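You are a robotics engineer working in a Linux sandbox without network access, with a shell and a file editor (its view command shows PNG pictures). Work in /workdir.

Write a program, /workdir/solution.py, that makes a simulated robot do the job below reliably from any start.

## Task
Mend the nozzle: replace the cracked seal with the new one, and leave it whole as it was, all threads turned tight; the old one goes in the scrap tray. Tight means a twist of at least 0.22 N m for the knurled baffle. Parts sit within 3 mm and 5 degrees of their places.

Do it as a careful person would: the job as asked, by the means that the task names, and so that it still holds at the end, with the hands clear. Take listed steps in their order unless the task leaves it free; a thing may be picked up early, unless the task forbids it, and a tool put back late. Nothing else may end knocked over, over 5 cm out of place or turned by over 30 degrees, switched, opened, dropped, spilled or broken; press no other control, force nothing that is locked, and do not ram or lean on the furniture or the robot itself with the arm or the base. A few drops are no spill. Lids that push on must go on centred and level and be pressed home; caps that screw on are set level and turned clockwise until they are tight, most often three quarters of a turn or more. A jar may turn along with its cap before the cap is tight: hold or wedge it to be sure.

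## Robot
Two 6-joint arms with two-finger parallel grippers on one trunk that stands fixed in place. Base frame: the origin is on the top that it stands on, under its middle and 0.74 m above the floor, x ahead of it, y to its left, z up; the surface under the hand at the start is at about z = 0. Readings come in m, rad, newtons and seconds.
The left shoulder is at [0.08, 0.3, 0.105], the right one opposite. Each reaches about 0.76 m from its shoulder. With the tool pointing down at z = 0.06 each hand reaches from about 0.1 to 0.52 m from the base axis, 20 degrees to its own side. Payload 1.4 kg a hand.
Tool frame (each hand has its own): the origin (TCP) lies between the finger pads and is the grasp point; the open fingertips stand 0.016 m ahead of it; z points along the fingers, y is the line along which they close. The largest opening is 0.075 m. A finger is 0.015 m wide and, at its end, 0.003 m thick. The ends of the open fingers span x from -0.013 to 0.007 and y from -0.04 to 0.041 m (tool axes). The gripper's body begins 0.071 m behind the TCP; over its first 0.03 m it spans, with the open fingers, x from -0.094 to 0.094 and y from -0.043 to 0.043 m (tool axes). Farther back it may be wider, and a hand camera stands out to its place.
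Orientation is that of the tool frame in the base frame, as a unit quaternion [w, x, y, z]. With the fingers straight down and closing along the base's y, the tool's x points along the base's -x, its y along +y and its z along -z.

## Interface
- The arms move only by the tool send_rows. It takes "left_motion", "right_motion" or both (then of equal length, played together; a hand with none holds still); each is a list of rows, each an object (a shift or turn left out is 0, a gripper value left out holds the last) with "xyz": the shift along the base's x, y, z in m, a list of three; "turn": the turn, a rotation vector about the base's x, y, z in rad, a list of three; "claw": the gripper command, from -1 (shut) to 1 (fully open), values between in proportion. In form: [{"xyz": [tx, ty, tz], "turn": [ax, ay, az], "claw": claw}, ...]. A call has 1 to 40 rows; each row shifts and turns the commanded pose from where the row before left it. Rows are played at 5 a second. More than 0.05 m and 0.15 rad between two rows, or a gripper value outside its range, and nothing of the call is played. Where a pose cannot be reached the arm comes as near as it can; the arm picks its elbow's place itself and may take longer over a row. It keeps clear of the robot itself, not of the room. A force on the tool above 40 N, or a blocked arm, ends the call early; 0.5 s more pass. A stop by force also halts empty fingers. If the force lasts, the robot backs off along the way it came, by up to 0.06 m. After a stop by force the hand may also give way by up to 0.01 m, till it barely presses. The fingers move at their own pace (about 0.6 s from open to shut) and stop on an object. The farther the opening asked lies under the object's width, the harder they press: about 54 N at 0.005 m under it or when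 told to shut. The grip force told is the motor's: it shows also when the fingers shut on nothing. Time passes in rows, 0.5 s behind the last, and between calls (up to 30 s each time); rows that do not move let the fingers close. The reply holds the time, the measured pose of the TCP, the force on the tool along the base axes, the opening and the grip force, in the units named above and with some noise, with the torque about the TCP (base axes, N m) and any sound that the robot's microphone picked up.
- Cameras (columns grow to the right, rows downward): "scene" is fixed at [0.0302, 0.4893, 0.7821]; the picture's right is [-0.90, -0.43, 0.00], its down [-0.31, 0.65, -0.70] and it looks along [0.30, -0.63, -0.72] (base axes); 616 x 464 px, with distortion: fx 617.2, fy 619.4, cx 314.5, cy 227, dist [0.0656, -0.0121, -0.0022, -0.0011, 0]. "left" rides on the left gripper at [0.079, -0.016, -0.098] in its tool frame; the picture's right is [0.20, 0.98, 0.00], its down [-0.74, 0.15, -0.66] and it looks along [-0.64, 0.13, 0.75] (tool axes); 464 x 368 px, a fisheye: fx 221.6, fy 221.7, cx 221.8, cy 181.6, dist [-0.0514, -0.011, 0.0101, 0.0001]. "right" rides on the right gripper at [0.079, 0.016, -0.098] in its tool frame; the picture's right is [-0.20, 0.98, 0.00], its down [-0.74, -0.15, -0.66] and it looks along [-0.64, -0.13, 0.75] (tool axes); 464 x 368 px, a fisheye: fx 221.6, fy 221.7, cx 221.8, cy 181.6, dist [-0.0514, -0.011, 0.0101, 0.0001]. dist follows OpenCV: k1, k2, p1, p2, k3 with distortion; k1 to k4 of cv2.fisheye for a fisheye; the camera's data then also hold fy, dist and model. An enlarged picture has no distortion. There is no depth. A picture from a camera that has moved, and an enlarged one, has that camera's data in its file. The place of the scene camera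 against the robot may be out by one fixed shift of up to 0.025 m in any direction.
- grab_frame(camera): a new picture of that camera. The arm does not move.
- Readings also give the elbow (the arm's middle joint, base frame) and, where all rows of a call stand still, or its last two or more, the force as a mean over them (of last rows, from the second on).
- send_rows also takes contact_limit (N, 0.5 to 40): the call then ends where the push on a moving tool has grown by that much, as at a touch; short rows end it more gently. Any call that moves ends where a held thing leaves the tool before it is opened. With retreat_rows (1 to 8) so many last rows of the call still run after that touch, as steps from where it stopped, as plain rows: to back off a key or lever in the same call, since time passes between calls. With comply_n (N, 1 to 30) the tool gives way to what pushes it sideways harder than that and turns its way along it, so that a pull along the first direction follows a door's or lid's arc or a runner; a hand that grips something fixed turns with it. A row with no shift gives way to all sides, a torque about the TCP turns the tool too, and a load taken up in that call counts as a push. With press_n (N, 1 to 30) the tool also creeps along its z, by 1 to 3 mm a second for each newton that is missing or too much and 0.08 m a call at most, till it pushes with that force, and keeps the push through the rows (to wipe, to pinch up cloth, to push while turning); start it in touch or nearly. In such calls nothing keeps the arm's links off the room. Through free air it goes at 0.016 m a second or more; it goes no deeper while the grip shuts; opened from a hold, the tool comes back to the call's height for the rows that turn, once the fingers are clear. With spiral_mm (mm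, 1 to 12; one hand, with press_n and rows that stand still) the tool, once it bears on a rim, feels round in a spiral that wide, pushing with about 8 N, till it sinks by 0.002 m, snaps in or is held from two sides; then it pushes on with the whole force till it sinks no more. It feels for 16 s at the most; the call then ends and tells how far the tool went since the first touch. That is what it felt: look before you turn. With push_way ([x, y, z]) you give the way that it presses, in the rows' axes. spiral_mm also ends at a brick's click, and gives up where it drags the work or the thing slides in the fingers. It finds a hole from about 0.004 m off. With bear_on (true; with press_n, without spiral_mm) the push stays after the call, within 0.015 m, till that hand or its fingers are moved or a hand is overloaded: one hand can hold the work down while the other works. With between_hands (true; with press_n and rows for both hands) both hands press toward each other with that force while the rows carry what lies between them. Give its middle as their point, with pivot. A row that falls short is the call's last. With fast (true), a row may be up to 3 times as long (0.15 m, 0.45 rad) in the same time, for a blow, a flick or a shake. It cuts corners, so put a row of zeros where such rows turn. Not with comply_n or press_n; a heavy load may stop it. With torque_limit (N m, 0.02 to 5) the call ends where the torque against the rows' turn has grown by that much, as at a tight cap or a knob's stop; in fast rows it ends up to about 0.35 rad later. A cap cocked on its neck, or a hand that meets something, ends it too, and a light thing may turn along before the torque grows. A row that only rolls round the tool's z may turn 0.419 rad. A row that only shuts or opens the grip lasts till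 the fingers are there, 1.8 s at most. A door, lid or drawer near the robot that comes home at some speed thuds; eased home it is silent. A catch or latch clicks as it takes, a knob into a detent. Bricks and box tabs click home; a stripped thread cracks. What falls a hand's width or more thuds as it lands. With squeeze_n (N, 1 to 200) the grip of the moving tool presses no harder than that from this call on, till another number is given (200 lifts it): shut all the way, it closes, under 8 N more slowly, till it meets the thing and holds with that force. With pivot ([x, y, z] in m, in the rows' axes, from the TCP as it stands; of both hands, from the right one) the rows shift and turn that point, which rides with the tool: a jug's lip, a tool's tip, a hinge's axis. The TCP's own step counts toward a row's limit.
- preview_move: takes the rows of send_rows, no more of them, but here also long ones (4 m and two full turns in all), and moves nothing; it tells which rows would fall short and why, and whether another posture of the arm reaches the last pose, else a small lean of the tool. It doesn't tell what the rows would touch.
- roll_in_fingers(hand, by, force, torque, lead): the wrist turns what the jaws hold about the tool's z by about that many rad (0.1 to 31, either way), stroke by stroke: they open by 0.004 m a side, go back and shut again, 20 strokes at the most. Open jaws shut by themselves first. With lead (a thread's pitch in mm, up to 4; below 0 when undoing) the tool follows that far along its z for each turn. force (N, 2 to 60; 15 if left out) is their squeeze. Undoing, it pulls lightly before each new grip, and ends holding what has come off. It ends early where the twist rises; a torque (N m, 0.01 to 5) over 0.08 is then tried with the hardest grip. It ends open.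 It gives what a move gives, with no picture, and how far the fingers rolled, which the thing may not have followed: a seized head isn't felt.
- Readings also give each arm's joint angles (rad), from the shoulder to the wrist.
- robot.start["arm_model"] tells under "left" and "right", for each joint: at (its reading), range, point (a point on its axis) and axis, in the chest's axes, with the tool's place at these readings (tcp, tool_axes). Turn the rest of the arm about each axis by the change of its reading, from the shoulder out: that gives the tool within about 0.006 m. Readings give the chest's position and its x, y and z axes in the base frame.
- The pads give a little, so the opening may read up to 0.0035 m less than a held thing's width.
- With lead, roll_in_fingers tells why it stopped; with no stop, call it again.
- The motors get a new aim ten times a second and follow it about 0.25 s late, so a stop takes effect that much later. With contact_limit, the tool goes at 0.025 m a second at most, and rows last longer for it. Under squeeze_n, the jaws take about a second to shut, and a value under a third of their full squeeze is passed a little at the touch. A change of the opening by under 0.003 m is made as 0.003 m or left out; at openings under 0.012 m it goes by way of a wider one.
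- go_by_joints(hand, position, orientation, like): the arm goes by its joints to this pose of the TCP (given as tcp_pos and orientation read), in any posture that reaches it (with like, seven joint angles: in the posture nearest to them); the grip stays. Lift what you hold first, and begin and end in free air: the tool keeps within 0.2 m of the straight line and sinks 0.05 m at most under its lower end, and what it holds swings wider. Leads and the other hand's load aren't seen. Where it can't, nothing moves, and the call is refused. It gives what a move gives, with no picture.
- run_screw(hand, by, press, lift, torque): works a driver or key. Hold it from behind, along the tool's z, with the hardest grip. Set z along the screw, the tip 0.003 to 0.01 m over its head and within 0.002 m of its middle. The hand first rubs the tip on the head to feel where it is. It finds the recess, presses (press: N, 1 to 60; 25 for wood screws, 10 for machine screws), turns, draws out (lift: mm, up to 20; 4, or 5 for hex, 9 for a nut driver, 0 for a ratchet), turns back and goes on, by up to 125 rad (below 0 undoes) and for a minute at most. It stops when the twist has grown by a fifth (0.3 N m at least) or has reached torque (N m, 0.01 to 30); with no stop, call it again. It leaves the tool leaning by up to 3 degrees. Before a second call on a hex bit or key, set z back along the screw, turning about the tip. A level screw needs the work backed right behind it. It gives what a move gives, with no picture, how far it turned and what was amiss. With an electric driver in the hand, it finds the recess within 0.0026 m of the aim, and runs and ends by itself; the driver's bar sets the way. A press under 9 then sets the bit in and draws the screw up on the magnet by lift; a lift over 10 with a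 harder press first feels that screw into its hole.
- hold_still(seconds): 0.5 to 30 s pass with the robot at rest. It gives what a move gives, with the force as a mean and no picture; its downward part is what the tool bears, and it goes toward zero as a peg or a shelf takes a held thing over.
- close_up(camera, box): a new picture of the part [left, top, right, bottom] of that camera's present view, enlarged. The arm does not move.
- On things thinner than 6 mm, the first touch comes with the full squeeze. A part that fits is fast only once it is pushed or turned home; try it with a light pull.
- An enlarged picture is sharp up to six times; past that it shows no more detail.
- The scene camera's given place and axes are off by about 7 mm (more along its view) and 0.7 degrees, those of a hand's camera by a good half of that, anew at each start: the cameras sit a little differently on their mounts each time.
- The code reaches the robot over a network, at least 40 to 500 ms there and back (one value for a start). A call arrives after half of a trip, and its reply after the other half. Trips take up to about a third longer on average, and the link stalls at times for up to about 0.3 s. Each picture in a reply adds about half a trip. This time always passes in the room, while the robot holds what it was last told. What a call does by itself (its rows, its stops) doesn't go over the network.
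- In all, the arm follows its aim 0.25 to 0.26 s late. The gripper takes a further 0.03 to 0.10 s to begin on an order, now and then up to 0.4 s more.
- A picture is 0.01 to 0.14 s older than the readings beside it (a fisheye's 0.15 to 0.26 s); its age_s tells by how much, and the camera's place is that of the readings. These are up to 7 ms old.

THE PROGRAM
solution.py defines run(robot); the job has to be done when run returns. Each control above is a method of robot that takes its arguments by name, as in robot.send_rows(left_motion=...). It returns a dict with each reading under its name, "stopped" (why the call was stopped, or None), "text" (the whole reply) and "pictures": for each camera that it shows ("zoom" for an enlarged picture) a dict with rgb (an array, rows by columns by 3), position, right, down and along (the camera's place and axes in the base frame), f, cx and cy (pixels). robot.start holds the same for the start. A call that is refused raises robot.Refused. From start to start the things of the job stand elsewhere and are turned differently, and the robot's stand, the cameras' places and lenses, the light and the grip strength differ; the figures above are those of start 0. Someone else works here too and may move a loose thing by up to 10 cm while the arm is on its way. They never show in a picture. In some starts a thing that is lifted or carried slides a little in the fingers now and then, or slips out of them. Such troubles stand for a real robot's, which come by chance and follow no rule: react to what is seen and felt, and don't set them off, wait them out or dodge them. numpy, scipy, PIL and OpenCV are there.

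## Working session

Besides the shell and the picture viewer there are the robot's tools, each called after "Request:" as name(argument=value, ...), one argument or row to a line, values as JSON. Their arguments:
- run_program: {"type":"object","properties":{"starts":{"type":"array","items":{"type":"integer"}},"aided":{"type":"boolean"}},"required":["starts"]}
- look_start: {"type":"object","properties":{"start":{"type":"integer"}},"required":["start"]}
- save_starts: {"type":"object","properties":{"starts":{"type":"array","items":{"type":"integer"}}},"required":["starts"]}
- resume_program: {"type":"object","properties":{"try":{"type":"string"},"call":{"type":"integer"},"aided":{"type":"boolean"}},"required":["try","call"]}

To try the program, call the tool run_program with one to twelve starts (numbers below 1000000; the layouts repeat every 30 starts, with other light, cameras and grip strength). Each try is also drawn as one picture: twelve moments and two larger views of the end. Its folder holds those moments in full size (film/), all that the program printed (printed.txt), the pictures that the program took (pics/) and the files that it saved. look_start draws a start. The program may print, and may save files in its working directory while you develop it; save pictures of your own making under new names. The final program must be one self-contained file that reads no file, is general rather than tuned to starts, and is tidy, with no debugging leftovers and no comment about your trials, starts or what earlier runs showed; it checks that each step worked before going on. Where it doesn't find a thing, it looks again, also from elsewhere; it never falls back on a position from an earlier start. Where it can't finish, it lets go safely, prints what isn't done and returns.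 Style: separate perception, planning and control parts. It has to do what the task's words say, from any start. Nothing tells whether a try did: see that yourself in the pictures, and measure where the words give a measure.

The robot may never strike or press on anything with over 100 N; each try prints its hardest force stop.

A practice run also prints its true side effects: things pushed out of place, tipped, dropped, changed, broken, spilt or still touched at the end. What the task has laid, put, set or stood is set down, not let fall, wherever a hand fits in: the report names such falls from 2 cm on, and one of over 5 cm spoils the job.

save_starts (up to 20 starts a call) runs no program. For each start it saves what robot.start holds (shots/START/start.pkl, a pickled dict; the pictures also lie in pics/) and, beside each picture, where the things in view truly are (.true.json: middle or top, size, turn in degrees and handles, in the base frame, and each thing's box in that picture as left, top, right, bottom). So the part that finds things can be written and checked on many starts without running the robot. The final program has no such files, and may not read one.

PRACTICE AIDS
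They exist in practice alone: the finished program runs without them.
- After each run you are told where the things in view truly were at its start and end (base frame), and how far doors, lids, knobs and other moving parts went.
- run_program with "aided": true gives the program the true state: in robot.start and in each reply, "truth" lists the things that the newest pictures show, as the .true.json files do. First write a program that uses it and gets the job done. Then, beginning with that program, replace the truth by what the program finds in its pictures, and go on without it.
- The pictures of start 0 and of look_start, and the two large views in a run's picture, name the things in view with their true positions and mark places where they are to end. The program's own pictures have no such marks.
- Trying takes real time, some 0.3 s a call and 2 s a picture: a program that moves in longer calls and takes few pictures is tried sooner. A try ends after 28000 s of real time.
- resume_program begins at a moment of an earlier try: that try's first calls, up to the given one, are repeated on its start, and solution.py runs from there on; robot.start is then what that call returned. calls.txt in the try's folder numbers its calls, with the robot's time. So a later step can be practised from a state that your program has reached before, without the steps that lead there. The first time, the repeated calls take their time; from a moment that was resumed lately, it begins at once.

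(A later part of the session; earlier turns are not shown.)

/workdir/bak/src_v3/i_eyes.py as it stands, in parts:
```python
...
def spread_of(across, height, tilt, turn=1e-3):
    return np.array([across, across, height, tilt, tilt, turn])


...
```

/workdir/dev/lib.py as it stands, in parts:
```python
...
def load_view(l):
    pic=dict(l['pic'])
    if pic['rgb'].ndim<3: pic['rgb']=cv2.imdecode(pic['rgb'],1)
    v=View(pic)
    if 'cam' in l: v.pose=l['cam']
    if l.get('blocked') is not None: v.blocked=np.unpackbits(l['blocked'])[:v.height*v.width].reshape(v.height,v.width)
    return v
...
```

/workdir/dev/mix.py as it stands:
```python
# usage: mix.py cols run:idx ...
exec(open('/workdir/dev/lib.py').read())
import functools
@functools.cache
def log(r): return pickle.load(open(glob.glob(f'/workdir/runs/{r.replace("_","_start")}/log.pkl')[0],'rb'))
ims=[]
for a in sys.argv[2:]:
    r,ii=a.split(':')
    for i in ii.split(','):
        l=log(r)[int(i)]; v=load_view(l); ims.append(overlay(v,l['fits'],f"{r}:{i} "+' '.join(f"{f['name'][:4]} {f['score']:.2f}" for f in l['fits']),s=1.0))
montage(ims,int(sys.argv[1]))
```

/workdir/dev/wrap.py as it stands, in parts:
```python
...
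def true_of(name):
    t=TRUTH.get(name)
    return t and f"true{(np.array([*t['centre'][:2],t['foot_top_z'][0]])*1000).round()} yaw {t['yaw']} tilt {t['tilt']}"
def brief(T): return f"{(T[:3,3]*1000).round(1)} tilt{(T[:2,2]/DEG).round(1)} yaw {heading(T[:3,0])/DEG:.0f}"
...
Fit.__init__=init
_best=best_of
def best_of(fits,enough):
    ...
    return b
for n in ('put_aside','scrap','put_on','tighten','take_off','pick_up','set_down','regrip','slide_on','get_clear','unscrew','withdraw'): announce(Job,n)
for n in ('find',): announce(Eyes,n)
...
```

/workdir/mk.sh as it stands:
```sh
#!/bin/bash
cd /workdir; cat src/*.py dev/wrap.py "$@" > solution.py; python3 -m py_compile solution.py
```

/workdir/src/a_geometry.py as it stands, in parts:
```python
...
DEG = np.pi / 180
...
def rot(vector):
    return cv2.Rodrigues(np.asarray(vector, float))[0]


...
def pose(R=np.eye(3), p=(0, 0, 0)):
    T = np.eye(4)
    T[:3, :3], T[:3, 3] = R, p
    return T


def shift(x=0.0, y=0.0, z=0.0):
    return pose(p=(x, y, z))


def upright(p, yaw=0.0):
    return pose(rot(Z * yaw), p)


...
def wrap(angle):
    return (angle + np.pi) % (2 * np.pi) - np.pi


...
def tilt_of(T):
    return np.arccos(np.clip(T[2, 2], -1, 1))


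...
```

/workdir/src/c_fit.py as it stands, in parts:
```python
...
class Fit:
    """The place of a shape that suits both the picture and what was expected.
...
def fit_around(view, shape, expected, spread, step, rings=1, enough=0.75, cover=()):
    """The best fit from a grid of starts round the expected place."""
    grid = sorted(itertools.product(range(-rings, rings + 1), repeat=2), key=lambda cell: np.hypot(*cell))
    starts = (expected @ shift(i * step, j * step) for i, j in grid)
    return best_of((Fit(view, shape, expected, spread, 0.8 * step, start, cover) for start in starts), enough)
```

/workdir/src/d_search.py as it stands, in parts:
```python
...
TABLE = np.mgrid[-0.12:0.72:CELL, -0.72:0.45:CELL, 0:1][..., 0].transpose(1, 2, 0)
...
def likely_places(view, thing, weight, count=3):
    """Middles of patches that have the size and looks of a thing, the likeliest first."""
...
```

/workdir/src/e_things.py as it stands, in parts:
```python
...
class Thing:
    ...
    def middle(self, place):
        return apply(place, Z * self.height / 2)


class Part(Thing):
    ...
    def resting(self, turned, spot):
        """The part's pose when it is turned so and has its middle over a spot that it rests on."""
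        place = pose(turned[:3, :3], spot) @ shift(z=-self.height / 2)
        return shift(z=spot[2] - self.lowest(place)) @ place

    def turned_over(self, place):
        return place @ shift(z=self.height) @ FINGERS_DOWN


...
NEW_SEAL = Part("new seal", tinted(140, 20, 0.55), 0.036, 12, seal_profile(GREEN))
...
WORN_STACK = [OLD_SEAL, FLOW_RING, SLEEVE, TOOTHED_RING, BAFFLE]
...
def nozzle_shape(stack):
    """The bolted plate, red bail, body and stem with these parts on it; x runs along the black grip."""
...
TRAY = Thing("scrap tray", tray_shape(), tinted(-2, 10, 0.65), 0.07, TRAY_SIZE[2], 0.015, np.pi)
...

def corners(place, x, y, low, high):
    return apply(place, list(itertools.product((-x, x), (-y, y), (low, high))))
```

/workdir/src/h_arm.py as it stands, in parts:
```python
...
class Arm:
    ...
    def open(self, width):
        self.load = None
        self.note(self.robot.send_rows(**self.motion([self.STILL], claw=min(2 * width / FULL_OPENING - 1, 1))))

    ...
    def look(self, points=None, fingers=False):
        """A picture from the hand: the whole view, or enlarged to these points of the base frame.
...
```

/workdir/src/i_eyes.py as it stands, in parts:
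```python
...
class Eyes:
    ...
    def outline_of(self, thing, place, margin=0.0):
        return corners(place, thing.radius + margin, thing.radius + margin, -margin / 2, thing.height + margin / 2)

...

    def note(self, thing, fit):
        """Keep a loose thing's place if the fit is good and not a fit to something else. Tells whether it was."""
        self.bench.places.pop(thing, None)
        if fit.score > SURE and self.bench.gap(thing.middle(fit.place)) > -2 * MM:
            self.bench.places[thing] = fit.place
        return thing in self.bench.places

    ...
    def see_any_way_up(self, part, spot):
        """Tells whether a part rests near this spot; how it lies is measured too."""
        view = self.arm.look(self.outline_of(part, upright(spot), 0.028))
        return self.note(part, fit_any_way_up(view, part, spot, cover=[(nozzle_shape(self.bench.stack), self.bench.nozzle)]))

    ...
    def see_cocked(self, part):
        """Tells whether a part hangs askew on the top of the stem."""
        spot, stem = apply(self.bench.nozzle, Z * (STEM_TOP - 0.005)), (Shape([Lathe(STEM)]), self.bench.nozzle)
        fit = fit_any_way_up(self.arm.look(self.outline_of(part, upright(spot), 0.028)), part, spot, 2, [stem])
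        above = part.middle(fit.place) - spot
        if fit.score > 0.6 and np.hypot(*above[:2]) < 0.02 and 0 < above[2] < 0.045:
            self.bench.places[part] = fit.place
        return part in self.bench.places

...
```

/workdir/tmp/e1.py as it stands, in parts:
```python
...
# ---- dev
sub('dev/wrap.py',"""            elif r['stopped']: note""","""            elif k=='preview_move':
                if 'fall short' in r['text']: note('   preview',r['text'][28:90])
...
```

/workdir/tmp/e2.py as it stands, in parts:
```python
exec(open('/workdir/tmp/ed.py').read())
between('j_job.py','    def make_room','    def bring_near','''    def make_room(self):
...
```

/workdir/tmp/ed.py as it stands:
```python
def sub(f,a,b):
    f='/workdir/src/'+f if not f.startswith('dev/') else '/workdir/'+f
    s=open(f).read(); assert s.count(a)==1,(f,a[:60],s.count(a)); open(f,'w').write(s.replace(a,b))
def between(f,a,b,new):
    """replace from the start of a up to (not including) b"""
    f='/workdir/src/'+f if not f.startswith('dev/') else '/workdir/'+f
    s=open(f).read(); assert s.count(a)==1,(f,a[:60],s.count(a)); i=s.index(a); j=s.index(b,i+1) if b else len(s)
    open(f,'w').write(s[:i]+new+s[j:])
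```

Request:
run_program(
  starts=[11,25,19],
  aided=true,
)

```text
start 11: the program ran to its end; ended at 57 s after 29 calls; force stops 0; side effects: none; picture: runs/030_start11/film.png
truly, at the start (base frame, m): new seal middle [0.147, 0.111, 0.006], turned 16.0 degrees; flow ring middle [0.28, -0.065, 0.054], turned -90.0 degrees; pattern sleeve middle [0.28, -0.065, 0.078], turned -90.0 degrees; toothed ring middle [0.28, -0.065, 0.1], turned -90.0 degrees; knurled baffle middle [0.28, -0.065, 0.114], turned -90.0 degrees; cracked seal middle [0.28, -0.065, 0.042], turned -90.0 degrees; scrap tray top [0.285, -0.305, 0.004], turned -90.0 degrees; scrap tray middle [0.285, -0.305, 0.015], turned -90.0 degrees; leaflet middle [0.585, -0.045, 0.133], turned -90.0 degrees
truly, at the end (base frame, m): new seal middle [0.147, 0.111, 0.006], turned 16.0 degrees; flow ring middle [0.28, -0.065, 0.054], turned -90.0 degrees; pattern sleeve middle [0.28, -0.065, 0.078], turned -90.0 degrees; toothed ring middle [0.28, -0.065, 0.1], turned -90.0 degrees; knurled baffle middle [0.28, -0.065, 0.114], turned -90.0 degrees; cracked seal middle [0.28, -0.065, 0.042], turned -90.0 degrees; scrap tray top [0.285, -0.305, 0.004], turned -90.0 degrees; scrap tray middle [0.285, -0.305, 0.015], turned -90.0 degrees; gauge rest middle [0.325, 0.8, 0.01], turned -90.0 degrees
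_way_up(thing, spot):
                                                          ~~~~~~~~~~~~~~~~~~~^^^^^^^^^^^^^
  File "solution.py", line 1309, in see_any_way_up
    return self.note(part, fit_any_way_up(view, part, spot, cover=[(nozzle_shape(self.bench.stack), self.bench.nozzle)]))
                           ~~~~~~~~~~~~~~^^^^^^^^^^^^^^^^^^^^^^^^^^^^^^^^^^^^^^^^^^^^^^^^^^^^^^^^^^^^^^^^^^^^^^^^^^^^^^^
  File "solution.py", line 611, in fit_any_way_up
    flat = best_fit((0, 180), [0], spread_of(0.02, 0.003, 0.6 * DEG), rings)
  File "solution.py", line 607, in best_fit
    twins = [best_of(Fit(view, part.shape, place, spread, start=place @ shift(z=z), cover=cover) for z in (0, -0.003, 0.003))
             ~~~~~~~^^^^^^^^^^^^^^^^^^^^^^^^^^^^^^^^^^^^^^^^^^^^^^^^^^^^^^^^^^^^^^^^^^^^^^^^^^^^^^^^^^^^^^^^^^^^^^^^^^^^^^^^^
TypeError: best_of() missing 1 required positional argument: 'enough'

calls 29 pics 12 sim 57 cpu 14

start 25: the program ran to its end; ended at 64 s after 33 calls; force stops 0; side effects: none; picture: runs/030_start25/film.png
truly, at the start (base frame, m): new seal middle [0.331, -0.258, 0.006], turned -111.0 degrees; flow ring middle [0.315, -0.131, 0.054], turned -45.0 degrees; pattern sleeve middle [0.315, -0.131, 0.078], turned -45.0 degrees; toothed ring middle [0.315, -0.131, 0.1], turned -45.0 degrees; knurled baffle middle [0.315, -0.131, 0.114], turned -45.0 degrees; cracked seal middle [0.315, -0.131, 0.042], turned -45.0 degrees; scrap tray top [0.488, -0.297, 0.004], turned -45.0 degrees; scrap tray middle [0.488, -0.297, 0.015], turned -45.0 degrees; leaflet middle [0.598, 0.048, 0.133], turned -44.0 degrees
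truly, at the end (base frame, m): new seal middle [0.331, -0.258, 0.006], turned -111.0 degrees; flow ring middle [0.315, -0.131, 0.054], turned -45.0 degrees; pattern sleeve middle [0.315, -0.131, 0.078], turned -45.0 degrees; toothed ring middle [0.315, -0.131, 0.1], turned -45.0 degrees; knurled baffle middle [0.315, -0.131, 0.114], turned -45.0 degrees; cracked seal middle [0.315, -0.131, 0.042], turned -45.0 degrees; scrap tray top [0.488, -0.297, 0.004], turned -45.0 degrees; scrap tray middle [0.488, -0.297, 0.015], turned -45.0 degrees; leaflet middle [0.598, 0.048, 0.133], turned -44.0 degrees
_way_up(thing, spot):
                                                          ~~~~~~~~~~~~~~~~~~~^^^^^^^^^^^^^
  File "solution.py", line 1309, in see_any_way_up
    return self.note(part, fit_any_way_up(view, part, spot, cover=[(nozzle_shape(self.bench.stack), self.bench.nozzle)]))
                           ~~~~~~~~~~~~~~^^^^^^^^^^^^^^^^^^^^^^^^^^^^^^^^^^^^^^^^^^^^^^^^^^^^^^^^^^^^^^^^^^^^^^^^^^^^^^^
  File "solution.py", line 611, in fit_any_way_up
    flat = best_fit((0, 180), [0], spread_of(0.02, 0.003, 0.6 * DEG), rings)
  File "solution.py", line 607, in best_fit
    twins = [best_of(Fit(view, part.shape, place, spread, start=place @ shift(z=z), cover=cover) for z in (0, -0.003, 0.003))
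             ~~~~~~~^^^^^^^^^^^^^^^^^^^^^^^^^^^^^^^^^^^^^^^^^^^^^^^^^^^^^^^^^^^^^^^^^^^^^^^^^^^^^^^^^^^^^^^^^^^^^^^^^^^^^^^^^
TypeError: best_of() missing 1 required positional argument: 'enough'

calls 33 pics 13 sim 64 cpu 18

start 19: the program ran to its end; ended at 59 s after 29 calls; force stops 0; side effects: none; picture: runs/030_start19/film.png
truly, at the start (base frame, m): new seal middle [0.379, -0.094, 0.006], turned 168.0 degrees; flow ring middle [0.23, -0.115, 0.054], turned -90.0 degrees; pattern sleeve middle [0.23, -0.115, 0.078], turned -90.0 degrees; toothed ring middle [0.23, -0.115, 0.1], turned -90.0 degrees; knurled baffle middle [0.23, -0.115, 0.114], turned -90.0 degrees; cracked seal middle [0.23, -0.115, 0.042], turned -90.0 degrees; scrap tray top [0.235, -0.355, 0.004], turned -90.0 degrees; scrap tray middle [0.235, -0.355, 0.015], turned -90.0 degrees; leaflet middle [0.552, -0.046, 0.133], turned -86.0 degrees
truly, at the end (base frame, m): new seal middle [0.379, -0.094, 0.006], turned 168.0 degrees; flow ring middle [0.23, -0.115, 0.054], turned -90.0 degrees; pattern sleeve middle [0.23, -0.115, 0.078], turned -90.0 degrees; toothed ring middle [0.23, -0.115, 0.1], turned -90.0 degrees; knurled baffle middle [0.23, -0.115, 0.114], turned -90.0 degrees; cracked seal middle [0.23, -0.115, 0.042], turned -90.0 degrees; scrap tray top [0.235, -0.355, 0.004], turned -90.0 degrees; leaflet middle [0.552, -0.046, 0.133], turned -86.0 degrees; scrap tray middle [0.235, -0.355, 0.015], turned -90.0 degrees; gauge rest middle [0.275, 0.75, 0.01], turned -90.0 degrees
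_way_up(thing, spot):
                                                          ~~~~~~~~~~~~~~~~~~~^^^^^^^^^^^^^
  File "solution.py", line 1309, in see_any_way_up
    return self.note(part, fit_any_way_up(view, part, spot, cover=[(nozzle_shape(self.bench.stack), self.bench.nozzle)]))
                           ~~~~~~~~~~~~~~^^^^^^^^^^^^^^^^^^^^^^^^^^^^^^^^^^^^^^^^^^^^^^^^^^^^^^^^^^^^^^^^^^^^^^^^^^^^^^^
  File "solution.py", line 611, in fit_any_way_up
    flat = best_fit((0, 180), [0], spread_of(0.02, 0.003, 0.6 * DEG), rings)
  File "solution.py", line 607, in best_fit
    twins = [best_of(Fit(view, part.shape, place, spread, start=place @ shift(z=z), cover=cover) for z in (0, -0.003, 0.003))
             ~~~~~~~^^^^^^^^^^^^^^^^^^^^^^^^^^^^^^^^^^^^^^^^^^^^^^^^^^^^^^^^^^^^^^^^^^^^^^^^^^^^^^^^^^^^^^^^^^^^^^^^^^^^^^^^^
TypeError: best_of() missing 1 required positional argument: 'enough'

calls 29 pics 12 sim 59 cpu 15
```

```bash
cd /workdir && cat > tmp/e.py <<'EOF'
exec(open('/workdir/tmp/ed.py').read())
s=open('/workdir/src/i_eyes.py').read().replace('def note(self, thing','def keep(self, thing').replace('self.note(','self.keep('); open('/workdir/src/i_eyes.py','w').write(s)
between('dev/wrap.py','_best=best_of',"for n in ('put_aside'",'''def record(b):
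    if b is not None and hasattr(b.view,'entry'):
        name=next((t.name for t in WORN_STACK+[NEW_SEAL,TRAY] if t.shape is b.shape),'nozzle' if b.shape.lathes else 'fingers')
        b.view.entry['fits'].append(dict(uv=b.uv,shown=b.shown,support=b.support,place=b.place,score=b.score,name=name))
        note(f"   fit #{b.view.entry['n']} {name} {b.score:.2f}",brief(b.place),f'T{tilt_of(b.place)/DEG:.0f}',true_of(name) or '')
    return b
_best=best_of
def best_of(fits,enough=1.0):
    b=_best(fits,enough)
    return b if sys._getframe(2).f_code.co_name in('<genexpr>','fit_any_way_up') else record(b)
_any=fit_any_way_up
def fit_any_way_up(*a,**k): return record(_any(*a,**k))
''')
EOF
python3 tmp/e.py && cat > tmp/aw.py <<'EOF'
exec(open('/workdir/dev/lib.py').read())
parts={p.name:p for p in WORN_STACK+[NEW_SEAL]}; rng=np.random.default_rng(0); cnt={}
for d in sorted(sum((glob.glob(f'/workdir/runs/{r}_*') for r in sys.argv[1].split(',')),[])):
    for l in pickle.load(open(d+'/log.pkl','rb')):
        for f in l['fits'][-1:]:
            p=parts.get(f['name']); t=l['truth'].get(f['name'])
            if not p or not t or l['load'] or t['foot_top_z'][0]>.012 or 'on_stem' in l['tag'] or l['cam'][2,3]<.2: continue
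            key=(p.name,round(t['tilt']/30)); cnt[key]=cnt.get(key,0)+1
            if cnt[key]>3: continue
            v=load_view(l); t0=time.process_time(); spot=np.r_[np.array(t['centre'][:2])+rng.normal(0,.007,2),0]
            g=fit_any_way_up(v,p,spot)
            print(d[-11:],l['n'],p.name,'true tilt',t['tilt'],'got %.0f score %.2f'%(tilt_of(g.place)/DEG,g.score),((p.middle(g.place)-t['centre'])*1000).round(),'cpu %.1f'%(time.process_time()-t0))
EOF
python3 tmp/aw.py 025,026,027,028,029,020
```

```text
/020_start1 12 new seal true tilt 0 got 0 score 0.85 [ 0. -1. -1.] cpu 0.2
/020_start1 71 cracked seal true tilt 0 got 1 score 0.89 [ 1. -1. -2.] cpu 0.3
020_start10 11 new seal true tilt 0 got 1 score 0.84 [4. 6. 0.] cpu 2.1
020_start10 80 cracked seal true tilt 0 got 0 score 0.91 [-1. -0. -1.] cpu 0.5
020_start11 11 new seal true tilt 0 got 0 score 0.82 [-1.  5.  0.] cpu 3.2
020_start11 48 flow ring true tilt 0 got 0 score 0.71 [-2.  3. -0.] cpu 35.1
020_start11 54 flow ring true tilt 0 got 0 score 0.72 [-1.  3. -1.] cpu 4.5
020_start14 75 cracked seal true tilt 0 got 0 score 0.83 [ 1. -2. -2.] cpu 2.5
020_start19 48 flow ring true tilt 0 got 0 score 0.81 [-0.  6. -3.] cpu 2.9
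/020_start2 51 pattern sleeve true tilt 0 got 1 score 0.95 [-1.  4.  3.] cpu 0.4
020_start25 66 knurled baffle true tilt 180 got 178 score 0.81 [2. 4. 3.] cpu 2.2
020_start25 67 knurled baffle true tilt 180 got 178 score 0.78 [3. 3. 3.] cpu 4.6
020_start25 69 knurled baffle true tilt 180 got 177 score 0.81 [1. 3. 2.] cpu 29.8
/020_start3 65 toothed ring true tilt 0 got 0 score 0.00 [-5. -6.  0.] cpu 22.2
/020_start3 66 toothed ring true tilt 0 got 0 score 0.85 [-3. -2.  2.] cpu 0.2
/020_start9 52 pattern sleeve true tilt 0 got 1 score 0.96 [ 2. -1.  4.] cpu 0.6
/020_start9 64 knurled baffle true tilt 0 got 0 score 0.68 [-0. -1.  5.] cpu 33.0
025_start25 18 new seal true tilt 180 got 180 score 0.90 [-1. -0. -1.] cpu 2.6Traceback (most recent call last):
  File "/workdir/tmp/aw.py", line 4, in <module>
    for l in pickle.load(open(d+'/log.pkl','rb')):
                         ~~~~^^^^^^^^^^^^^^^^^^^
FileNotFoundError: [Errno 2] No such file or directory: '/workdir/runs/027_start2/log.pkl'
```

```bash
cd /workdir && cat > tmp/e.py <<'EOF'
exec(open('/workdir/tmp/ed.py').read())
between('e_things.py','def fit_any_way_up','def corners(','''def fit_any_way_up(view, part, spot, cover):
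    """The best fit of a part that rests near this spot: on its foot, on its top, aslant or on its rim."""
    def best_fit(tilts, yaws, spread, rings):
        guesses = (part.resting(pose(rot(Z * yaw) @ rot(Y * tilt * DEG)), spot) for tilt in tilts for yaw in yaws)
        fit = best_of((fit_around(view, part.shape, guess, spread, 0.007, rings, 0.6, cover) for guess in guesses), 0.8)
        twins = [best_of(Fit(view, part.shape, place, spread, start=place @ shift(z=z), cover=cover) for z in (0, -0.003, 0.003))
                 for place in (fit.place, part.turned_over(fit.place))]
        return max(twins, key=lambda twin: twin.score + 0.02 * twin.place[2, 2])

    flat = best_fit((0, 180), [0], spread_of(0.02, 0.003, 0.6 * DEG), 2)
    if flat.score > 0.68:
        return flat
    aslant = best_fit((20, 90, 160), np.arange(8) * np.pi / 4, spread_of(0.01, 0.01, 12 * DEG), 1)
    return aslant if aslant.score > max(flat.score + 0.05, 0.55) else flat


''')
sub('i_eyes.py','''        view = self.arm.look(self.outline_of(part, upright(spot), 0.028))
        return self.keep(part, fit_any_way_up(view, part, spot, cover=[(nozzle_shape(self.bench.stack), self.bench.nozzle)]))''',
'''        patches = likely_places(self.arm.look(), part, np.linalg.norm(TABLE - spot, axis=-1) < 0.03, 1)
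        if not patches:
            return False
        view = self.arm.look(self.outline_of(part, upright(patches[0]), 0.025))
        return self.keep(part, fit_any_way_up(view, part, patches[0], [(nozzle_shape(self.bench.stack), self.bench.nozzle)]))''')
sub('i_eyes.py','part, spot, 2, [stem])','part, spot, [stem])')
EOF
python3 tmp/e.py && ./mk.sh && echo ok
```

```text
ok
```

Request:
run_program(
  starts=[11,25,19],
  aided=true,
)

```text
start 11: the program ran to its end; ended at 930 s after 498 calls; force stops 0; side effects: none; picture: runs/031_start11/film.png
truly, at the start (base frame, m): new seal middle [0.147, 0.111, 0.006], turned 16.0 degrees; flow ring middle [0.28, -0.065, 0.054], turned -90.0 degrees; pattern sleeve middle [0.28, -0.065, 0.078], turned -90.0 degrees; toothed ring middle [0.28, -0.065, 0.1], turned -90.0 degrees; knurled baffle middle [0.28, -0.065, 0.114], turned -90.0 degrees; cracked seal middle [0.28, -0.065, 0.042], turned -90.0 degrees; scrap tray top [0.285, -0.305, 0.004], turned -90.0 degrees; scrap tray middle [0.285, -0.305, 0.015], turned -90.0 degrees; leaflet middle [0.585, -0.045, 0.133], turned -90.0 degrees
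truly, at the end (base frame, m): new seal middle [0.281, -0.066, 0.041], turned 62.0 degrees; flow ring middle [0.279, -0.065, 0.054], turned -89.0 degrees; pattern sleeve middle [0.28, -0.065, 0.078], turned -134.0 degrees; toothed ring middle [0.279, -0.065, 0.1], turned -90.0 degrees; knurled baffle middle [0.28, -0.065, 0.114], turned -156.0 degrees; cracked seal middle [0.284, -0.309, 0.01], turned -137.0 degrees; scrap tray top [0.285, -0.308, 0.004], turned -90.0 degrees; scrap tray middle [0.285, -0.308, 0.015], turned -90.0 degrees; gauge rest middle [0.325, 0.8, 0.01], turned -90.0 degrees; leaflet middle [0.585, -0.045, 0.133], turned -90.0 degrees
Trying to put on the pattern sleeve: the pattern sleeve is not between the fingers.
Trying to put on the pattern sleeve: the pattern sleeve catches on the stem.
The nozzle is mended.
calls 498 pics 101 sim 930 cpu 191

start 25: the program ran to its end; ended at 292 s after 145 calls; force stops 0; side effects: none; picture: runs/031_start25/film.png
truly, at the start (base frame, m): new seal middle [0.331, -0.258, 0.006], turned -111.0 degrees; flow ring middle [0.315, -0.131, 0.054], turned -45.0 degrees; pattern sleeve middle [0.315, -0.131, 0.078], turned -45.0 degrees; toothed ring middle [0.315, -0.131, 0.1], turned -45.0 degrees; knurled baffle middle [0.315, -0.131, 0.114], turned -45.0 degrees; cracked seal middle [0.315, -0.131, 0.042], turned -45.0 degrees; scrap tray top [0.488, -0.297, 0.004], turned -45.0 degrees; scrap tray middle [0.488, -0.297, 0.015], turned -45.0 degrees; leaflet middle [0.598, 0.048, 0.133], turned -44.0 degrees
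truly, at the end (base frame, m): new seal middle [0.331, -0.258, 0.006], turned -111.0 degrees; flow ring middle [0.315, -0.131, 0.055], turned -45.0 degrees; pattern sleeve middle [0.118, -0.268, 0.016], turned -76.0 degrees; toothed ring middle [0.167, -0.127, 0.006], turned -17.0 degrees; knurled baffle middle [0.226, -0.042, 0.008], turned -65.0 degrees; cracked seal middle [0.315, -0.131, 0.042], turned -45.0 degrees; scrap tray top [0.488, -0.297, 0.004], turned -45.0 degrees; scrap tray middle [0.488, -0.297, 0.015], turned -45.0 degrees
Trying to take off the pattern sleeve: the pattern sleeve is not between the fingers.
Trying to take off the pattern sleeve: there is no room for the hand with the pattern sleeve.
Trying to take off the pattern sleeve: there is no room for the hand with the pattern sleeve.
Trying to take off the pattern sleeve: there is no room for the hand with the pattern sleeve.
Trying to take off the pattern sleeve: there is no room for the hand with the pattern sleeve.
Trying to take off the pattern sleeve: there is no room for the hand with the pattern sleeve.
Stopped: no way was found to take off the pattern sleeve. Not done: take off the pattern sleeve; take off the flow ring; put the cracked seal in the scrap tray; put on the new seal; put on the flow ring; put on the pattern sleeve; put on the toothed ring; put on the knurled baffle; turn the baffle tight; see that the cracked seal is still in the tray.
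calls 145 pics 31 sim 292 cpu 52

start 19: the program ran to its end; ended at 752 s after 409 calls; force stops 0; side effects: none; picture: runs/031_start19/film.png
truly, at the start (base frame, m): new seal middle [0.379, -0.094, 0.006], turned 168.0 degrees; flow ring middle [0.23, -0.115, 0.054], turned -90.0 degrees; pattern sleeve middle [0.23, -0.115, 0.078], turned -90.0 degrees; toothed ring middle [0.23, -0.115, 0.1], turned -90.0 degrees; knurled baffle middle [0.23, -0.115, 0.114], turned -90.0 degrees; cracked seal middle [0.23, -0.115, 0.042], turned -90.0 degrees; scrap tray top [0.235, -0.355, 0.004], turned -90.0 degrees; scrap tray middle [0.235, -0.355, 0.015], turned -90.0 degrees; leaflet middle [0.552, -0.046, 0.133], turned -86.0 degrees
truly, at the end (base frame, m): new seal middle [0.23, -0.114, 0.041], turned -145.0 degrees; flow ring middle [0.23, -0.115, 0.054], turned -89.0 degrees; pattern sleeve middle [0.229, -0.115, 0.078], turned -89.0 degrees; toothed ring middle [0.23, -0.114, 0.1], turned -90.0 degrees; knurled baffle middle [0.23, -0.115, 0.114], turned -153.0 degrees; cracked seal middle [0.234, -0.36, 0.01], turned -136.0 degrees; scrap tray top [0.235, -0.361, 0.004], turned -90.0 degrees; scrap tray middle [0.235, -0.361, 0.015], turned -90.0 degrees; leaflet middle [0.552, -0.046, 0.133], turned -86.0 degrees
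The nozzle is mended.
calls 409 pics 72 sim 752 cpu 69
```

```bash
cd /workdir && grep -n -B8 -A22 "not between" runs/031_start25/dev.txt | cut -c1-190 | head -44; grep -n -A14 "== scrap" runs/031_start19/dev.txt | grep -A14 set_down | cut -c1-190 | head -20
```

```text
61-[112  225.9]    fit #22 pattern sleeve 0.90 [ 316.8 -126.5   61.3] tilt[0.3 0.3] yaw -46 T0 true[ 314. -130.   62.] yaw -44.0 tilt 0
62-[114  227.4]    fit #23 nozzle 0.73 [ 316.8 -127.     0.8] tilt[-0.2 -0. ] yaw -46 T0 
63-[115  230.0] short 0.6  p[ 316.4 -127.    91.2] tilt[0.2 0.2] yaw 33.9 f[1.1 0.1 1.5] tq[-0.02  0.02  0.  ] gap 74.5 gf 0.0
64-[116  233.0] grip       p[ 315.1 -126.5   89.1] tilt[0.3 0.1] yaw 33.9 f[1.7 0.9 0.7] tq[0.02 0.06 0.02] gap 55.3 gf 16.7
65-[118  235.8]    fit #24 pattern sleeve 0.84 [ 319.4 -125.8  124.8] tilt[-0.9 -0.2] yaw 34 T1 true[ 317. -129.  125.] yaw -43.0 tilt 1
66-[118  235.8]    held [  1.   -0.1 -27.3] tilt[0.1 0.1] yaw 0
67-[118  235.8] == set_down pattern sleeve
68-[120  239.8]    stop send_rows {'fast': False} ['stopped in row 11 (right hand): the held thing left the tool'] z 0.0782 f [-0.5, -0.4, 0.5] gap 0.0403
69:[120  239.8] !! set_down the pattern sleeve is not between the fingers gap 0.0403
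70-[120  239.8] == get_clear pattern sleeve
71-[122  243.7] == put_aside pattern sleeve
72-[125  246.2]    fit #26 nozzle 0.61 [ 316.8 -126.8   -0. ] tilt[-0.  -0.1] yaw -46 T0 
73-[125  246.2]    fit #26 pattern sleeve 0.08 [ 316.9 -126.8   72.4] tilt[-0. -0.] yaw -46 T0 true[ 118. -268.    0.] yaw -76.0 tilt 180
74-[126  246.2]    fit #27 pattern sleeve 0.11 [ 300.6 -146.7   99.3] tilt[-0.  0.] yaw -0 T0 true[ 118. -268.    0.] yaw -76.0 tilt 180
75-[127  246.2] == find pattern sleeve
76-[130  261.5]    fit #30 pattern sleeve 0.63 [ 118.  -264.1   -9.6] tilt[1.  1.7] yaw -0 T2 true[ 118. -268.    0.] yaw -76.0 tilt 180
77-[130  261.5] == pick_up pattern sleeve
78-[131  274.4] !! pick_up there is no room for the hand with the pattern sleeve gap 0.075
79-[131  274.4] == get_clear pattern sleeve
80-[133  277.1] == put_aside pattern sleeve
81-[133  277.1] == pick_up pattern sleeve
82-[134  277.9] !! pick_up there is no room for the hand with the pattern sleeve gap 0.075
83-[134  277.9] == get_clear pattern sleeve
84-[136  280.7] == put_aside pattern sleeve
85-[136  280.7] == pick_up pattern sleeve
86-[137  281.4] !! pick_up there is no room for the hand with the pattern sleeve gap 0.075
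87-[137  281.4] == get_clear pattern sleeve
88-[139  283.9] == put_aside pattern sleeve
89-[139  283.9] == pick_up pattern sleeve
90-[140  284.7] !! pick_up there is no room for the hand with the pattern sleeve gap 0.075
91-[140  284.7] == get_clear pattern sleeve
89-[149  309.3] == set_down cracked seal
90-[153  316.9]    stop send_rows {'fast': False, 'contact_limit': 12} ['stopped in row 8 (right hand): the force on the tool changed'] z 0.0223 f [0.1, 0.6, -2.1] gap 0.0432
91-[154  318.2] short 2.2  p[ 230.7 -354.7   20.8] tilt[-1.1  0.1] yaw 0.2 f[-4.6  0.   3.9] tq[ 0.   -0.05  0.03] gap 43.2 gf 13.0
92-[157  321.9]    fit #34 cracked seal 0.89 [ 231.8 -360.1    5.3] tilt[-0.1  0.2] yaw 0 T0 true[ 234. -360.    4.] yaw -136.0 tilt 0
--
237:[404  743.5] == scrap cracked seal
238-[406  748.3]    fit #70 scrap tray 0.73 [ 234.6 -360.3    0.3] tilt[-0.5 -0.5] yaw 90 T1 true[ 235. -361.    0.] yaw -90.0 tilt 0
239-[407  748.3]    fit #71 cracked seal 0.89 [ 234.5 -359.9    4.8] tilt[-0.2  0.1] yaw 0 T0 true[ 234. -360.    4.] yaw -136.0 tilt 0
240-[407  748.3] == withdraw
241-[407  748.3] == get_clear
```

```bash
cd /workdir && grep -n -B3 -A75 "not between" runs/031_start11/dev.txt | grep -v "nozzle 0\." | cut -c1-170 | head -80
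```

```text
146-[233  427.1]    held [  0.5  -0.1 -27.3] tilt[-0.5 -0.1] yaw 0
147-[233  427.1] == slide_on pattern sleeve
148-[234  437.0]    stop send_rows {'fast': False} ['stopped in row 5 (right hand): the held thing left the tool;'] z 0.1681 f [0.0, 0.2, 0.1] gap 0.0248
149:[234  437.0] !! slide_on the pattern sleeve is not between the fingers gap 0.0248
150-[234  437.0] == get_clear pattern sleeve
151-[236  438.9] == put_on pattern sleeve
153-[239  442.5]    fit #52 pattern sleeve 0.09 [279.8 -62.   79.1] tilt[-0.3 -0.4] yaw -90 T1 true[ 95. 129.   0.] yaw 135.0 tilt 180
154-[240  442.5]    fit #53 pattern sleeve 0.13 [265.6 -73.9  94.7] tilt[0.2 0. ] yaw -0 T0 true[ 95. 129.   0.] yaw 135.0 tilt 180
155-[241  442.5] == find pattern sleeve
156-[244  463.6]    fit #56 pattern sleeve 0.44 [ 93.1 134.   24.4] tilt[0.  0.6] yaw 180 T179 true[ 95. 129.   0.] yaw 135.0 tilt 180
157-[247  483.8]    fit #58 pattern sleeve 0.39 [ 94.4 129.7  -5.6] tilt[-0.1 -0.8] yaw -0 T1 true[ 95. 129.   0.] yaw 135.0 tilt 180
158-[256  512.1]    fit #62 pattern sleeve 0.89 [ 92.1 135.   33.1] tilt[-0.3 -0.6] yaw -45 T179 true[ 95. 129.   0.] yaw 135.0 tilt 180
159-[256  512.1] == pick_up pattern sleeve
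160-[258  531.3]    plan 504 cpu 0.1 [ 94.6 130.3  18.5] tilt[ 22.2 -37.6] yaw 119
161-[260  535.1]    fit #63 pattern sleeve 0.80 [ 93.6 141.   37.1] tilt[0.2 0.7] yaw -45 T179 true[ 95. 129.   0.] yaw 135.0 tilt 180
162-[262  536.6]    fit #64 pattern sleeve 0.79 [ 92.5 138.3  35.4] tilt[0.3 0.6] yaw -45 T179 true[ 95. 129.   0.] yaw 135.0 tilt 180
163-[264  540.0] short -1.1 p[ 94.9 132.9  19.6] tilt[-22.3  38.2] yaw 120.5 f[ 0.1 -0.4  4.7] tq[-0.21  0.11  0.03] gap 75.0 gf 0.0
164-[269  546.4] grip       p[ 95.  135.3  20.5] tilt[-21.6  38.7] yaw 120.1 f[1.  3.1 1. ] tq[-0.15  0.01  0.02] gap 54.9 gf 17.3
165-[271  548.4]    fit #65 pattern sleeve 0.71 [ 95.3 139.1  75.1] tilt[-0.2  1.4] yaw -45 T179 true[ 99. 132.  38.] yaw 134.0 tilt 180
166-[271  548.4]    held [12.3 -1.   9.2] tilt[-43.4   0.7] yaw -158
167-[271  548.4] == put_aside pattern sleeve
168-[272  548.4]    fit #66 pattern sleeve 0.70 [ 95.2 139.1  75.1] tilt[-0.5  1.9] yaw -45 T178 true[ 99. 132.  38.] yaw 134.0 tilt 180
169-[272  548.4]    held [12.5 -1.   9.2] tilt[-43.    0.7] yaw -158
170-[272  548.4] == set_down pattern sleeve
171-[273  548.4]    plan 5600 cpu 2.1 [  96.1 -119.1   30.1] tilt[32.8 19. ] yaw 30
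172-[273  548.4] == regrip pattern sleeve
173-[274  548.4]    plan 13 cpu 0.1 [  88.3 -124.3   34. ] tilt[-17.1  -9.6] yaw 29
174-[279  570.9] short 3.8  p[  92.7 -120.5   30.6] tilt[-33.7 -19.3] yaw 29.6 f[ 1.   0.3 -0.7] tq[-0.05  0.04  0.02] gap 54.9 gf 17.0
175-[282  577.1] grip       p[  85.6 -125.3   37.1] tilt[17.5  9.3] yaw 29.4 f[-0.3 -0.1  0.9] tq[-0.05  0.05  0.08] gap 54.9 gf 16.2
176-[284  579.1]    fit #67 pattern sleeve 0.87 [ 109.9 -110.6   70.1] tilt[-49.9 -28.1] yaw -61 T90 true[  97. -123.   32.] yaw 120.0 tilt 90
177-[284  579.1]    held [ 23.6  -0.1 -16.6] tilt[-53.7   0.1] yaw -38
178-[285  579.1]    plan 4000 cpu 1.2 [  97.4 -119.1   37.5] tilt[35.1 20.3] yaw 30
179-[290  590.2] short 4.7  p[  95.4 -118.4   39. ] tilt[-35.4 -20.4] yaw 29.8 f[ 1.9  1.3 -2.3] tq[-0.05  0.07  0.01] gap 54.9 gf 16.2
180-[293  593.6]    fit #68 pattern sleeve 0.86 [ 100.5 -116.7    1. ] tilt[0.3 0.3] yaw 13 T0 true[ 105. -117.    0.] yaw -167.0 tilt 0
181-[293  593.6] == pick_up pattern sleeve
182-[297  598.3]    fit #69 pattern sleeve 0.89 [ 106.7 -108.5   -0.7] tilt[ 0.1 -0.7] yaw 13 T1 true[ 105. -117.    0.] yaw -167.0 tilt 0
183-[299  600.1]    fit #70 pattern sleeve 0.91 [ 103.8 -111.4    0.2] tilt[ 0.3 -0.5] yaw 13 T1 true[ 105. -117.    0.] yaw -167.0 tilt 0
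184-[301  603.5] short 0.5  p[ 104.9 -111.5   28.5] tilt[0.  0.7] yaw 12.3 f[-0.7  0.4  1.3] tq[-0.03  0.02 -0.03] gap 75.0 gf 0.0
185-[303  607.0] grip       p[ 103.6 -111.6   27.8] tilt[-0.2  0.4] yaw 13.1 f[-0.6 -3.6  0. ] tq[ 0.03 -0.05 -0.03] gap 56.4 gf 16.4
186-[305  609.0]    fit #71 pattern sleeve 0.78 [ 103.1 -111.5   40.2] tilt[ 0.2 -0.4] yaw 13 T0 true[ 104. -114.   39.] yaw -167.0 tilt 0
187-[305  609.0]    held [ -1.4  -0.2 -26.7] tilt[0.1 0.1] yaw 0
188-[305  609.0] == slide_on pattern sleeve
189-[307  613.9]    fit #72 pattern sleeve 0.74 [278.9 -62.7 127.3] tilt[-0.3 -0. ] yaw 47 T0 true[278. -64. 129.] yaw -133.0 tilt 0
190-[307  613.9]    held [ -1.2  -0.3 -26.8] tilt[-0.3  0.3] yaw 0
192-[312  618.3]    fit #73 pattern sleeve 0.80 [282.3 -61.7 108.2] tilt[-0.8 -0.6] yaw 47 T1 true[283. -64. 109.] yaw -133.0 tilt 1
193-[312  618.3]    held [ -1.2  -0.3 -26.7] tilt[-0.4  0.3] yaw 0
195-[314  621.2] short 1.6  p[276.5 -65.2 120.9] tilt[-1.3 -1.1] yaw 47.3 f[-0.6 -0.4  1. ] tq[-0.04  0.03  0.02] gap 56.4 gf 16.0
196-[314  621.2] lower      p[ -2.1  -1.8 120.8] tilt[-1.3 -1.1] yaw 47.3 f[-0.6 -0.4  1. ] tq[-0.04  0.03  0.02] gap 56.4 gf 16.0
197-[315  622.5]    stop send_rows {'fast': False, 'contact_limit': 12} ['stopped in row 3 (right hand): the force on the tool changed'] z 0.1186 f [-3.8, -4.4, -3.7] gap
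198-[316  623.8]    stop send_rows {'fast': False, 'contact_limit': 12} ['stopped in row 3 (right hand): the force on the tool changed'] z 0.1176 f [-4.8, -4.4, -4.9] gap
199-[316  623.8] short 30.3 p[276.7 -66.2 117.6] tilt[-1.3 -1.2] yaw 47.3 f[-4.8 -4.4 -4.9] tq[ 0.02  0.04 -0.02] gap 56.4 gf 17.2 stopped in row 3 (right hand): the forc
200-[316  623.8] lower      p[ -2.   -2.8 117.5] tilt[-1.3 -1.2] yaw 47.3 f[-4.8 -4.4 -4.9] tq[ 0.02  0.04 -0.02] gap 56.4 gf 17.2 stopped in row 3 (right hand): the forc
201-[316  623.8] !! slide_on the pattern sleeve catches on the stem gap 0.0564
202-[316  623.8] == get_clear pattern sleeve
203-[317  625.8] == put_on pattern sleeve
204-[318  625.8]    fit #74 pattern sleeve 0.79 [281.9 -60.2 127.3] tilt[-11.2 -12.1] yaw 47 T17 true[279. -66. 120.] yaw -134.0 tilt 17
205-[318  625.8]    held [  5.1  -0.2 -23.4] tilt[-17.7   0.1] yaw 0
206-[318  625.8] == put_aside pattern sleeve
207-[319  625.8]    fit #75 pattern sleeve 0.82 [281.9 -60.2 127.3] tilt[-11.2 -12.2] yaw 47 T17 true[279. -66. 120.] yaw -134.0 tilt 17
208-[319  625.8]    held [  5.2  -0.2 -23.4] tilt[-17.7   0.1] yaw 0
209-[319  625.8] == set_down pattern sleeve
210-[320  625.8]    plan 6800 cpu 0.1 [157.   26.1  23.9] tilt[ 8.9 15.3] yaw 60
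211-[325  636.9] short 3.5  p[155.   23.5  23.9] tilt[ -9.5 -16.3] yaw 60.3 f[ 1.2 -1.4  6. ] tq[ 0.04  0.02 -0.06] gap 56.4 gf 16.5
212-[328  640.2]    fit #76 pattern sleeve 0.87 [154.6  21.2   1.6] tilt[0.5 0.2] yaw 60 T1 true[158.  20.   0.] yaw -121.0 tilt 0
213-[328  640.2] == pick_up pattern sleeve
214-[332  643.5]    fit #77 pattern sleeve 0.96 [157.4  28.2  -1.3] tilt[ 0.1 -0.6] yaw 60 T1 true[158.  20.   0.] yaw -121.0 tilt 0
215-[334  645.1]    fit #78 pattern sleeve 0.94 [158.5  24.5  -0.3] tilt[ 0.2 -0.3] yaw 60 T0 true[158.  20.   0.] yaw -121.0 tilt 0
216-[340  652.3] short 1.2  p[157.8  23.1  28.8] tilt[-0.2  0.4] yaw 60.4 f[-1.  -1.8  0.9] tq[ 0.    0.03 -0.05] gap 75.0 gf 0.1
217-[341  654.7] grip       p[159.1  24.   27.7] tilt[-0.2  0.3] yaw 60.4 f[-0.4  2.4 -0.7] tq[-0.03  0.04 -0.05] gap 56.4 gf 17.5
218-[343  656.7]    fit #79 pattern sleeve 0.71 [157.7  23.6  37.5] tilt[-0.1 -0.2] yaw 61 T0 true[160.  20.  36.] yaw -121.0 tilt 0
219-[343  656.7]    held [ -1.5  -0.2 -27.3] tilt[-0.4  0. ] yaw 0
220-[343  656.7] == slide_on pattern sleeve
221-[345  661.4]    fit #80 pattern sleeve 0.79 [281.5 -64.1 128.9] tilt[-0.5 -0.4] yaw 47 T1 true[281. -67. 130.] yaw -134.0 tilt 0
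222-[345  661.4]    held [ -1.4  -0.2 -27.2] tilt[-0.6  0. ] yaw 0
224-[348  664.0]    fit #81 pattern sleeve 0.79 [279.9 -62.7 108.8] tilt[0.1 0.2] yaw 47 T0 true[280. -66. 110.] yaw -134.0 tilt 0
```

```bash
cd /workdir && python3 dev/mix.py 3 031_25:29,30 031_11:55,56,58,62; grep -n "short" runs/031_start25/dev.txt | cut -c1-120
```

```text
19:[ 41   69.1] short -0.4 p[ 316.3 -127.1  123.5] tilt[-0.1 -0. ] yaw 33.8 f[2.9 1.5 1.8] tq[0.03 0.03 0.  ] gap 55.0 g
42:[ 88  190.2] short 2.0  p[226.6 -36.8  17.7] tilt[0.  0.1] yaw 60.2 f[-1.  -3.2 10.6] tq[0.14 0.03 0.07] gap 36.2 gf 
49:[ 97  203.2] short 0.1  p[ 316.5 -126.   112.1] tilt[0.1 0.2] yaw 33.9 f[1.7 0.7 1.7] tq[-0.03  0.02  0.05] gap 66.3 
56:[106  217.9] short 5.9  p[ 166.7 -121.6   18.7] tilt[-0.4 -0. ] yaw 59.8 f[-0.5  0.8  2.6] tq[0.07 0.02 0.02] gap 46.
63:[115  230.0] short 0.6  p[ 316.4 -127.    91.2] tilt[0.2 0.2] yaw 33.9 f[1.1 0.1 1.5] tq[-0.02  0.02  0.  ] gap 74.5 
```

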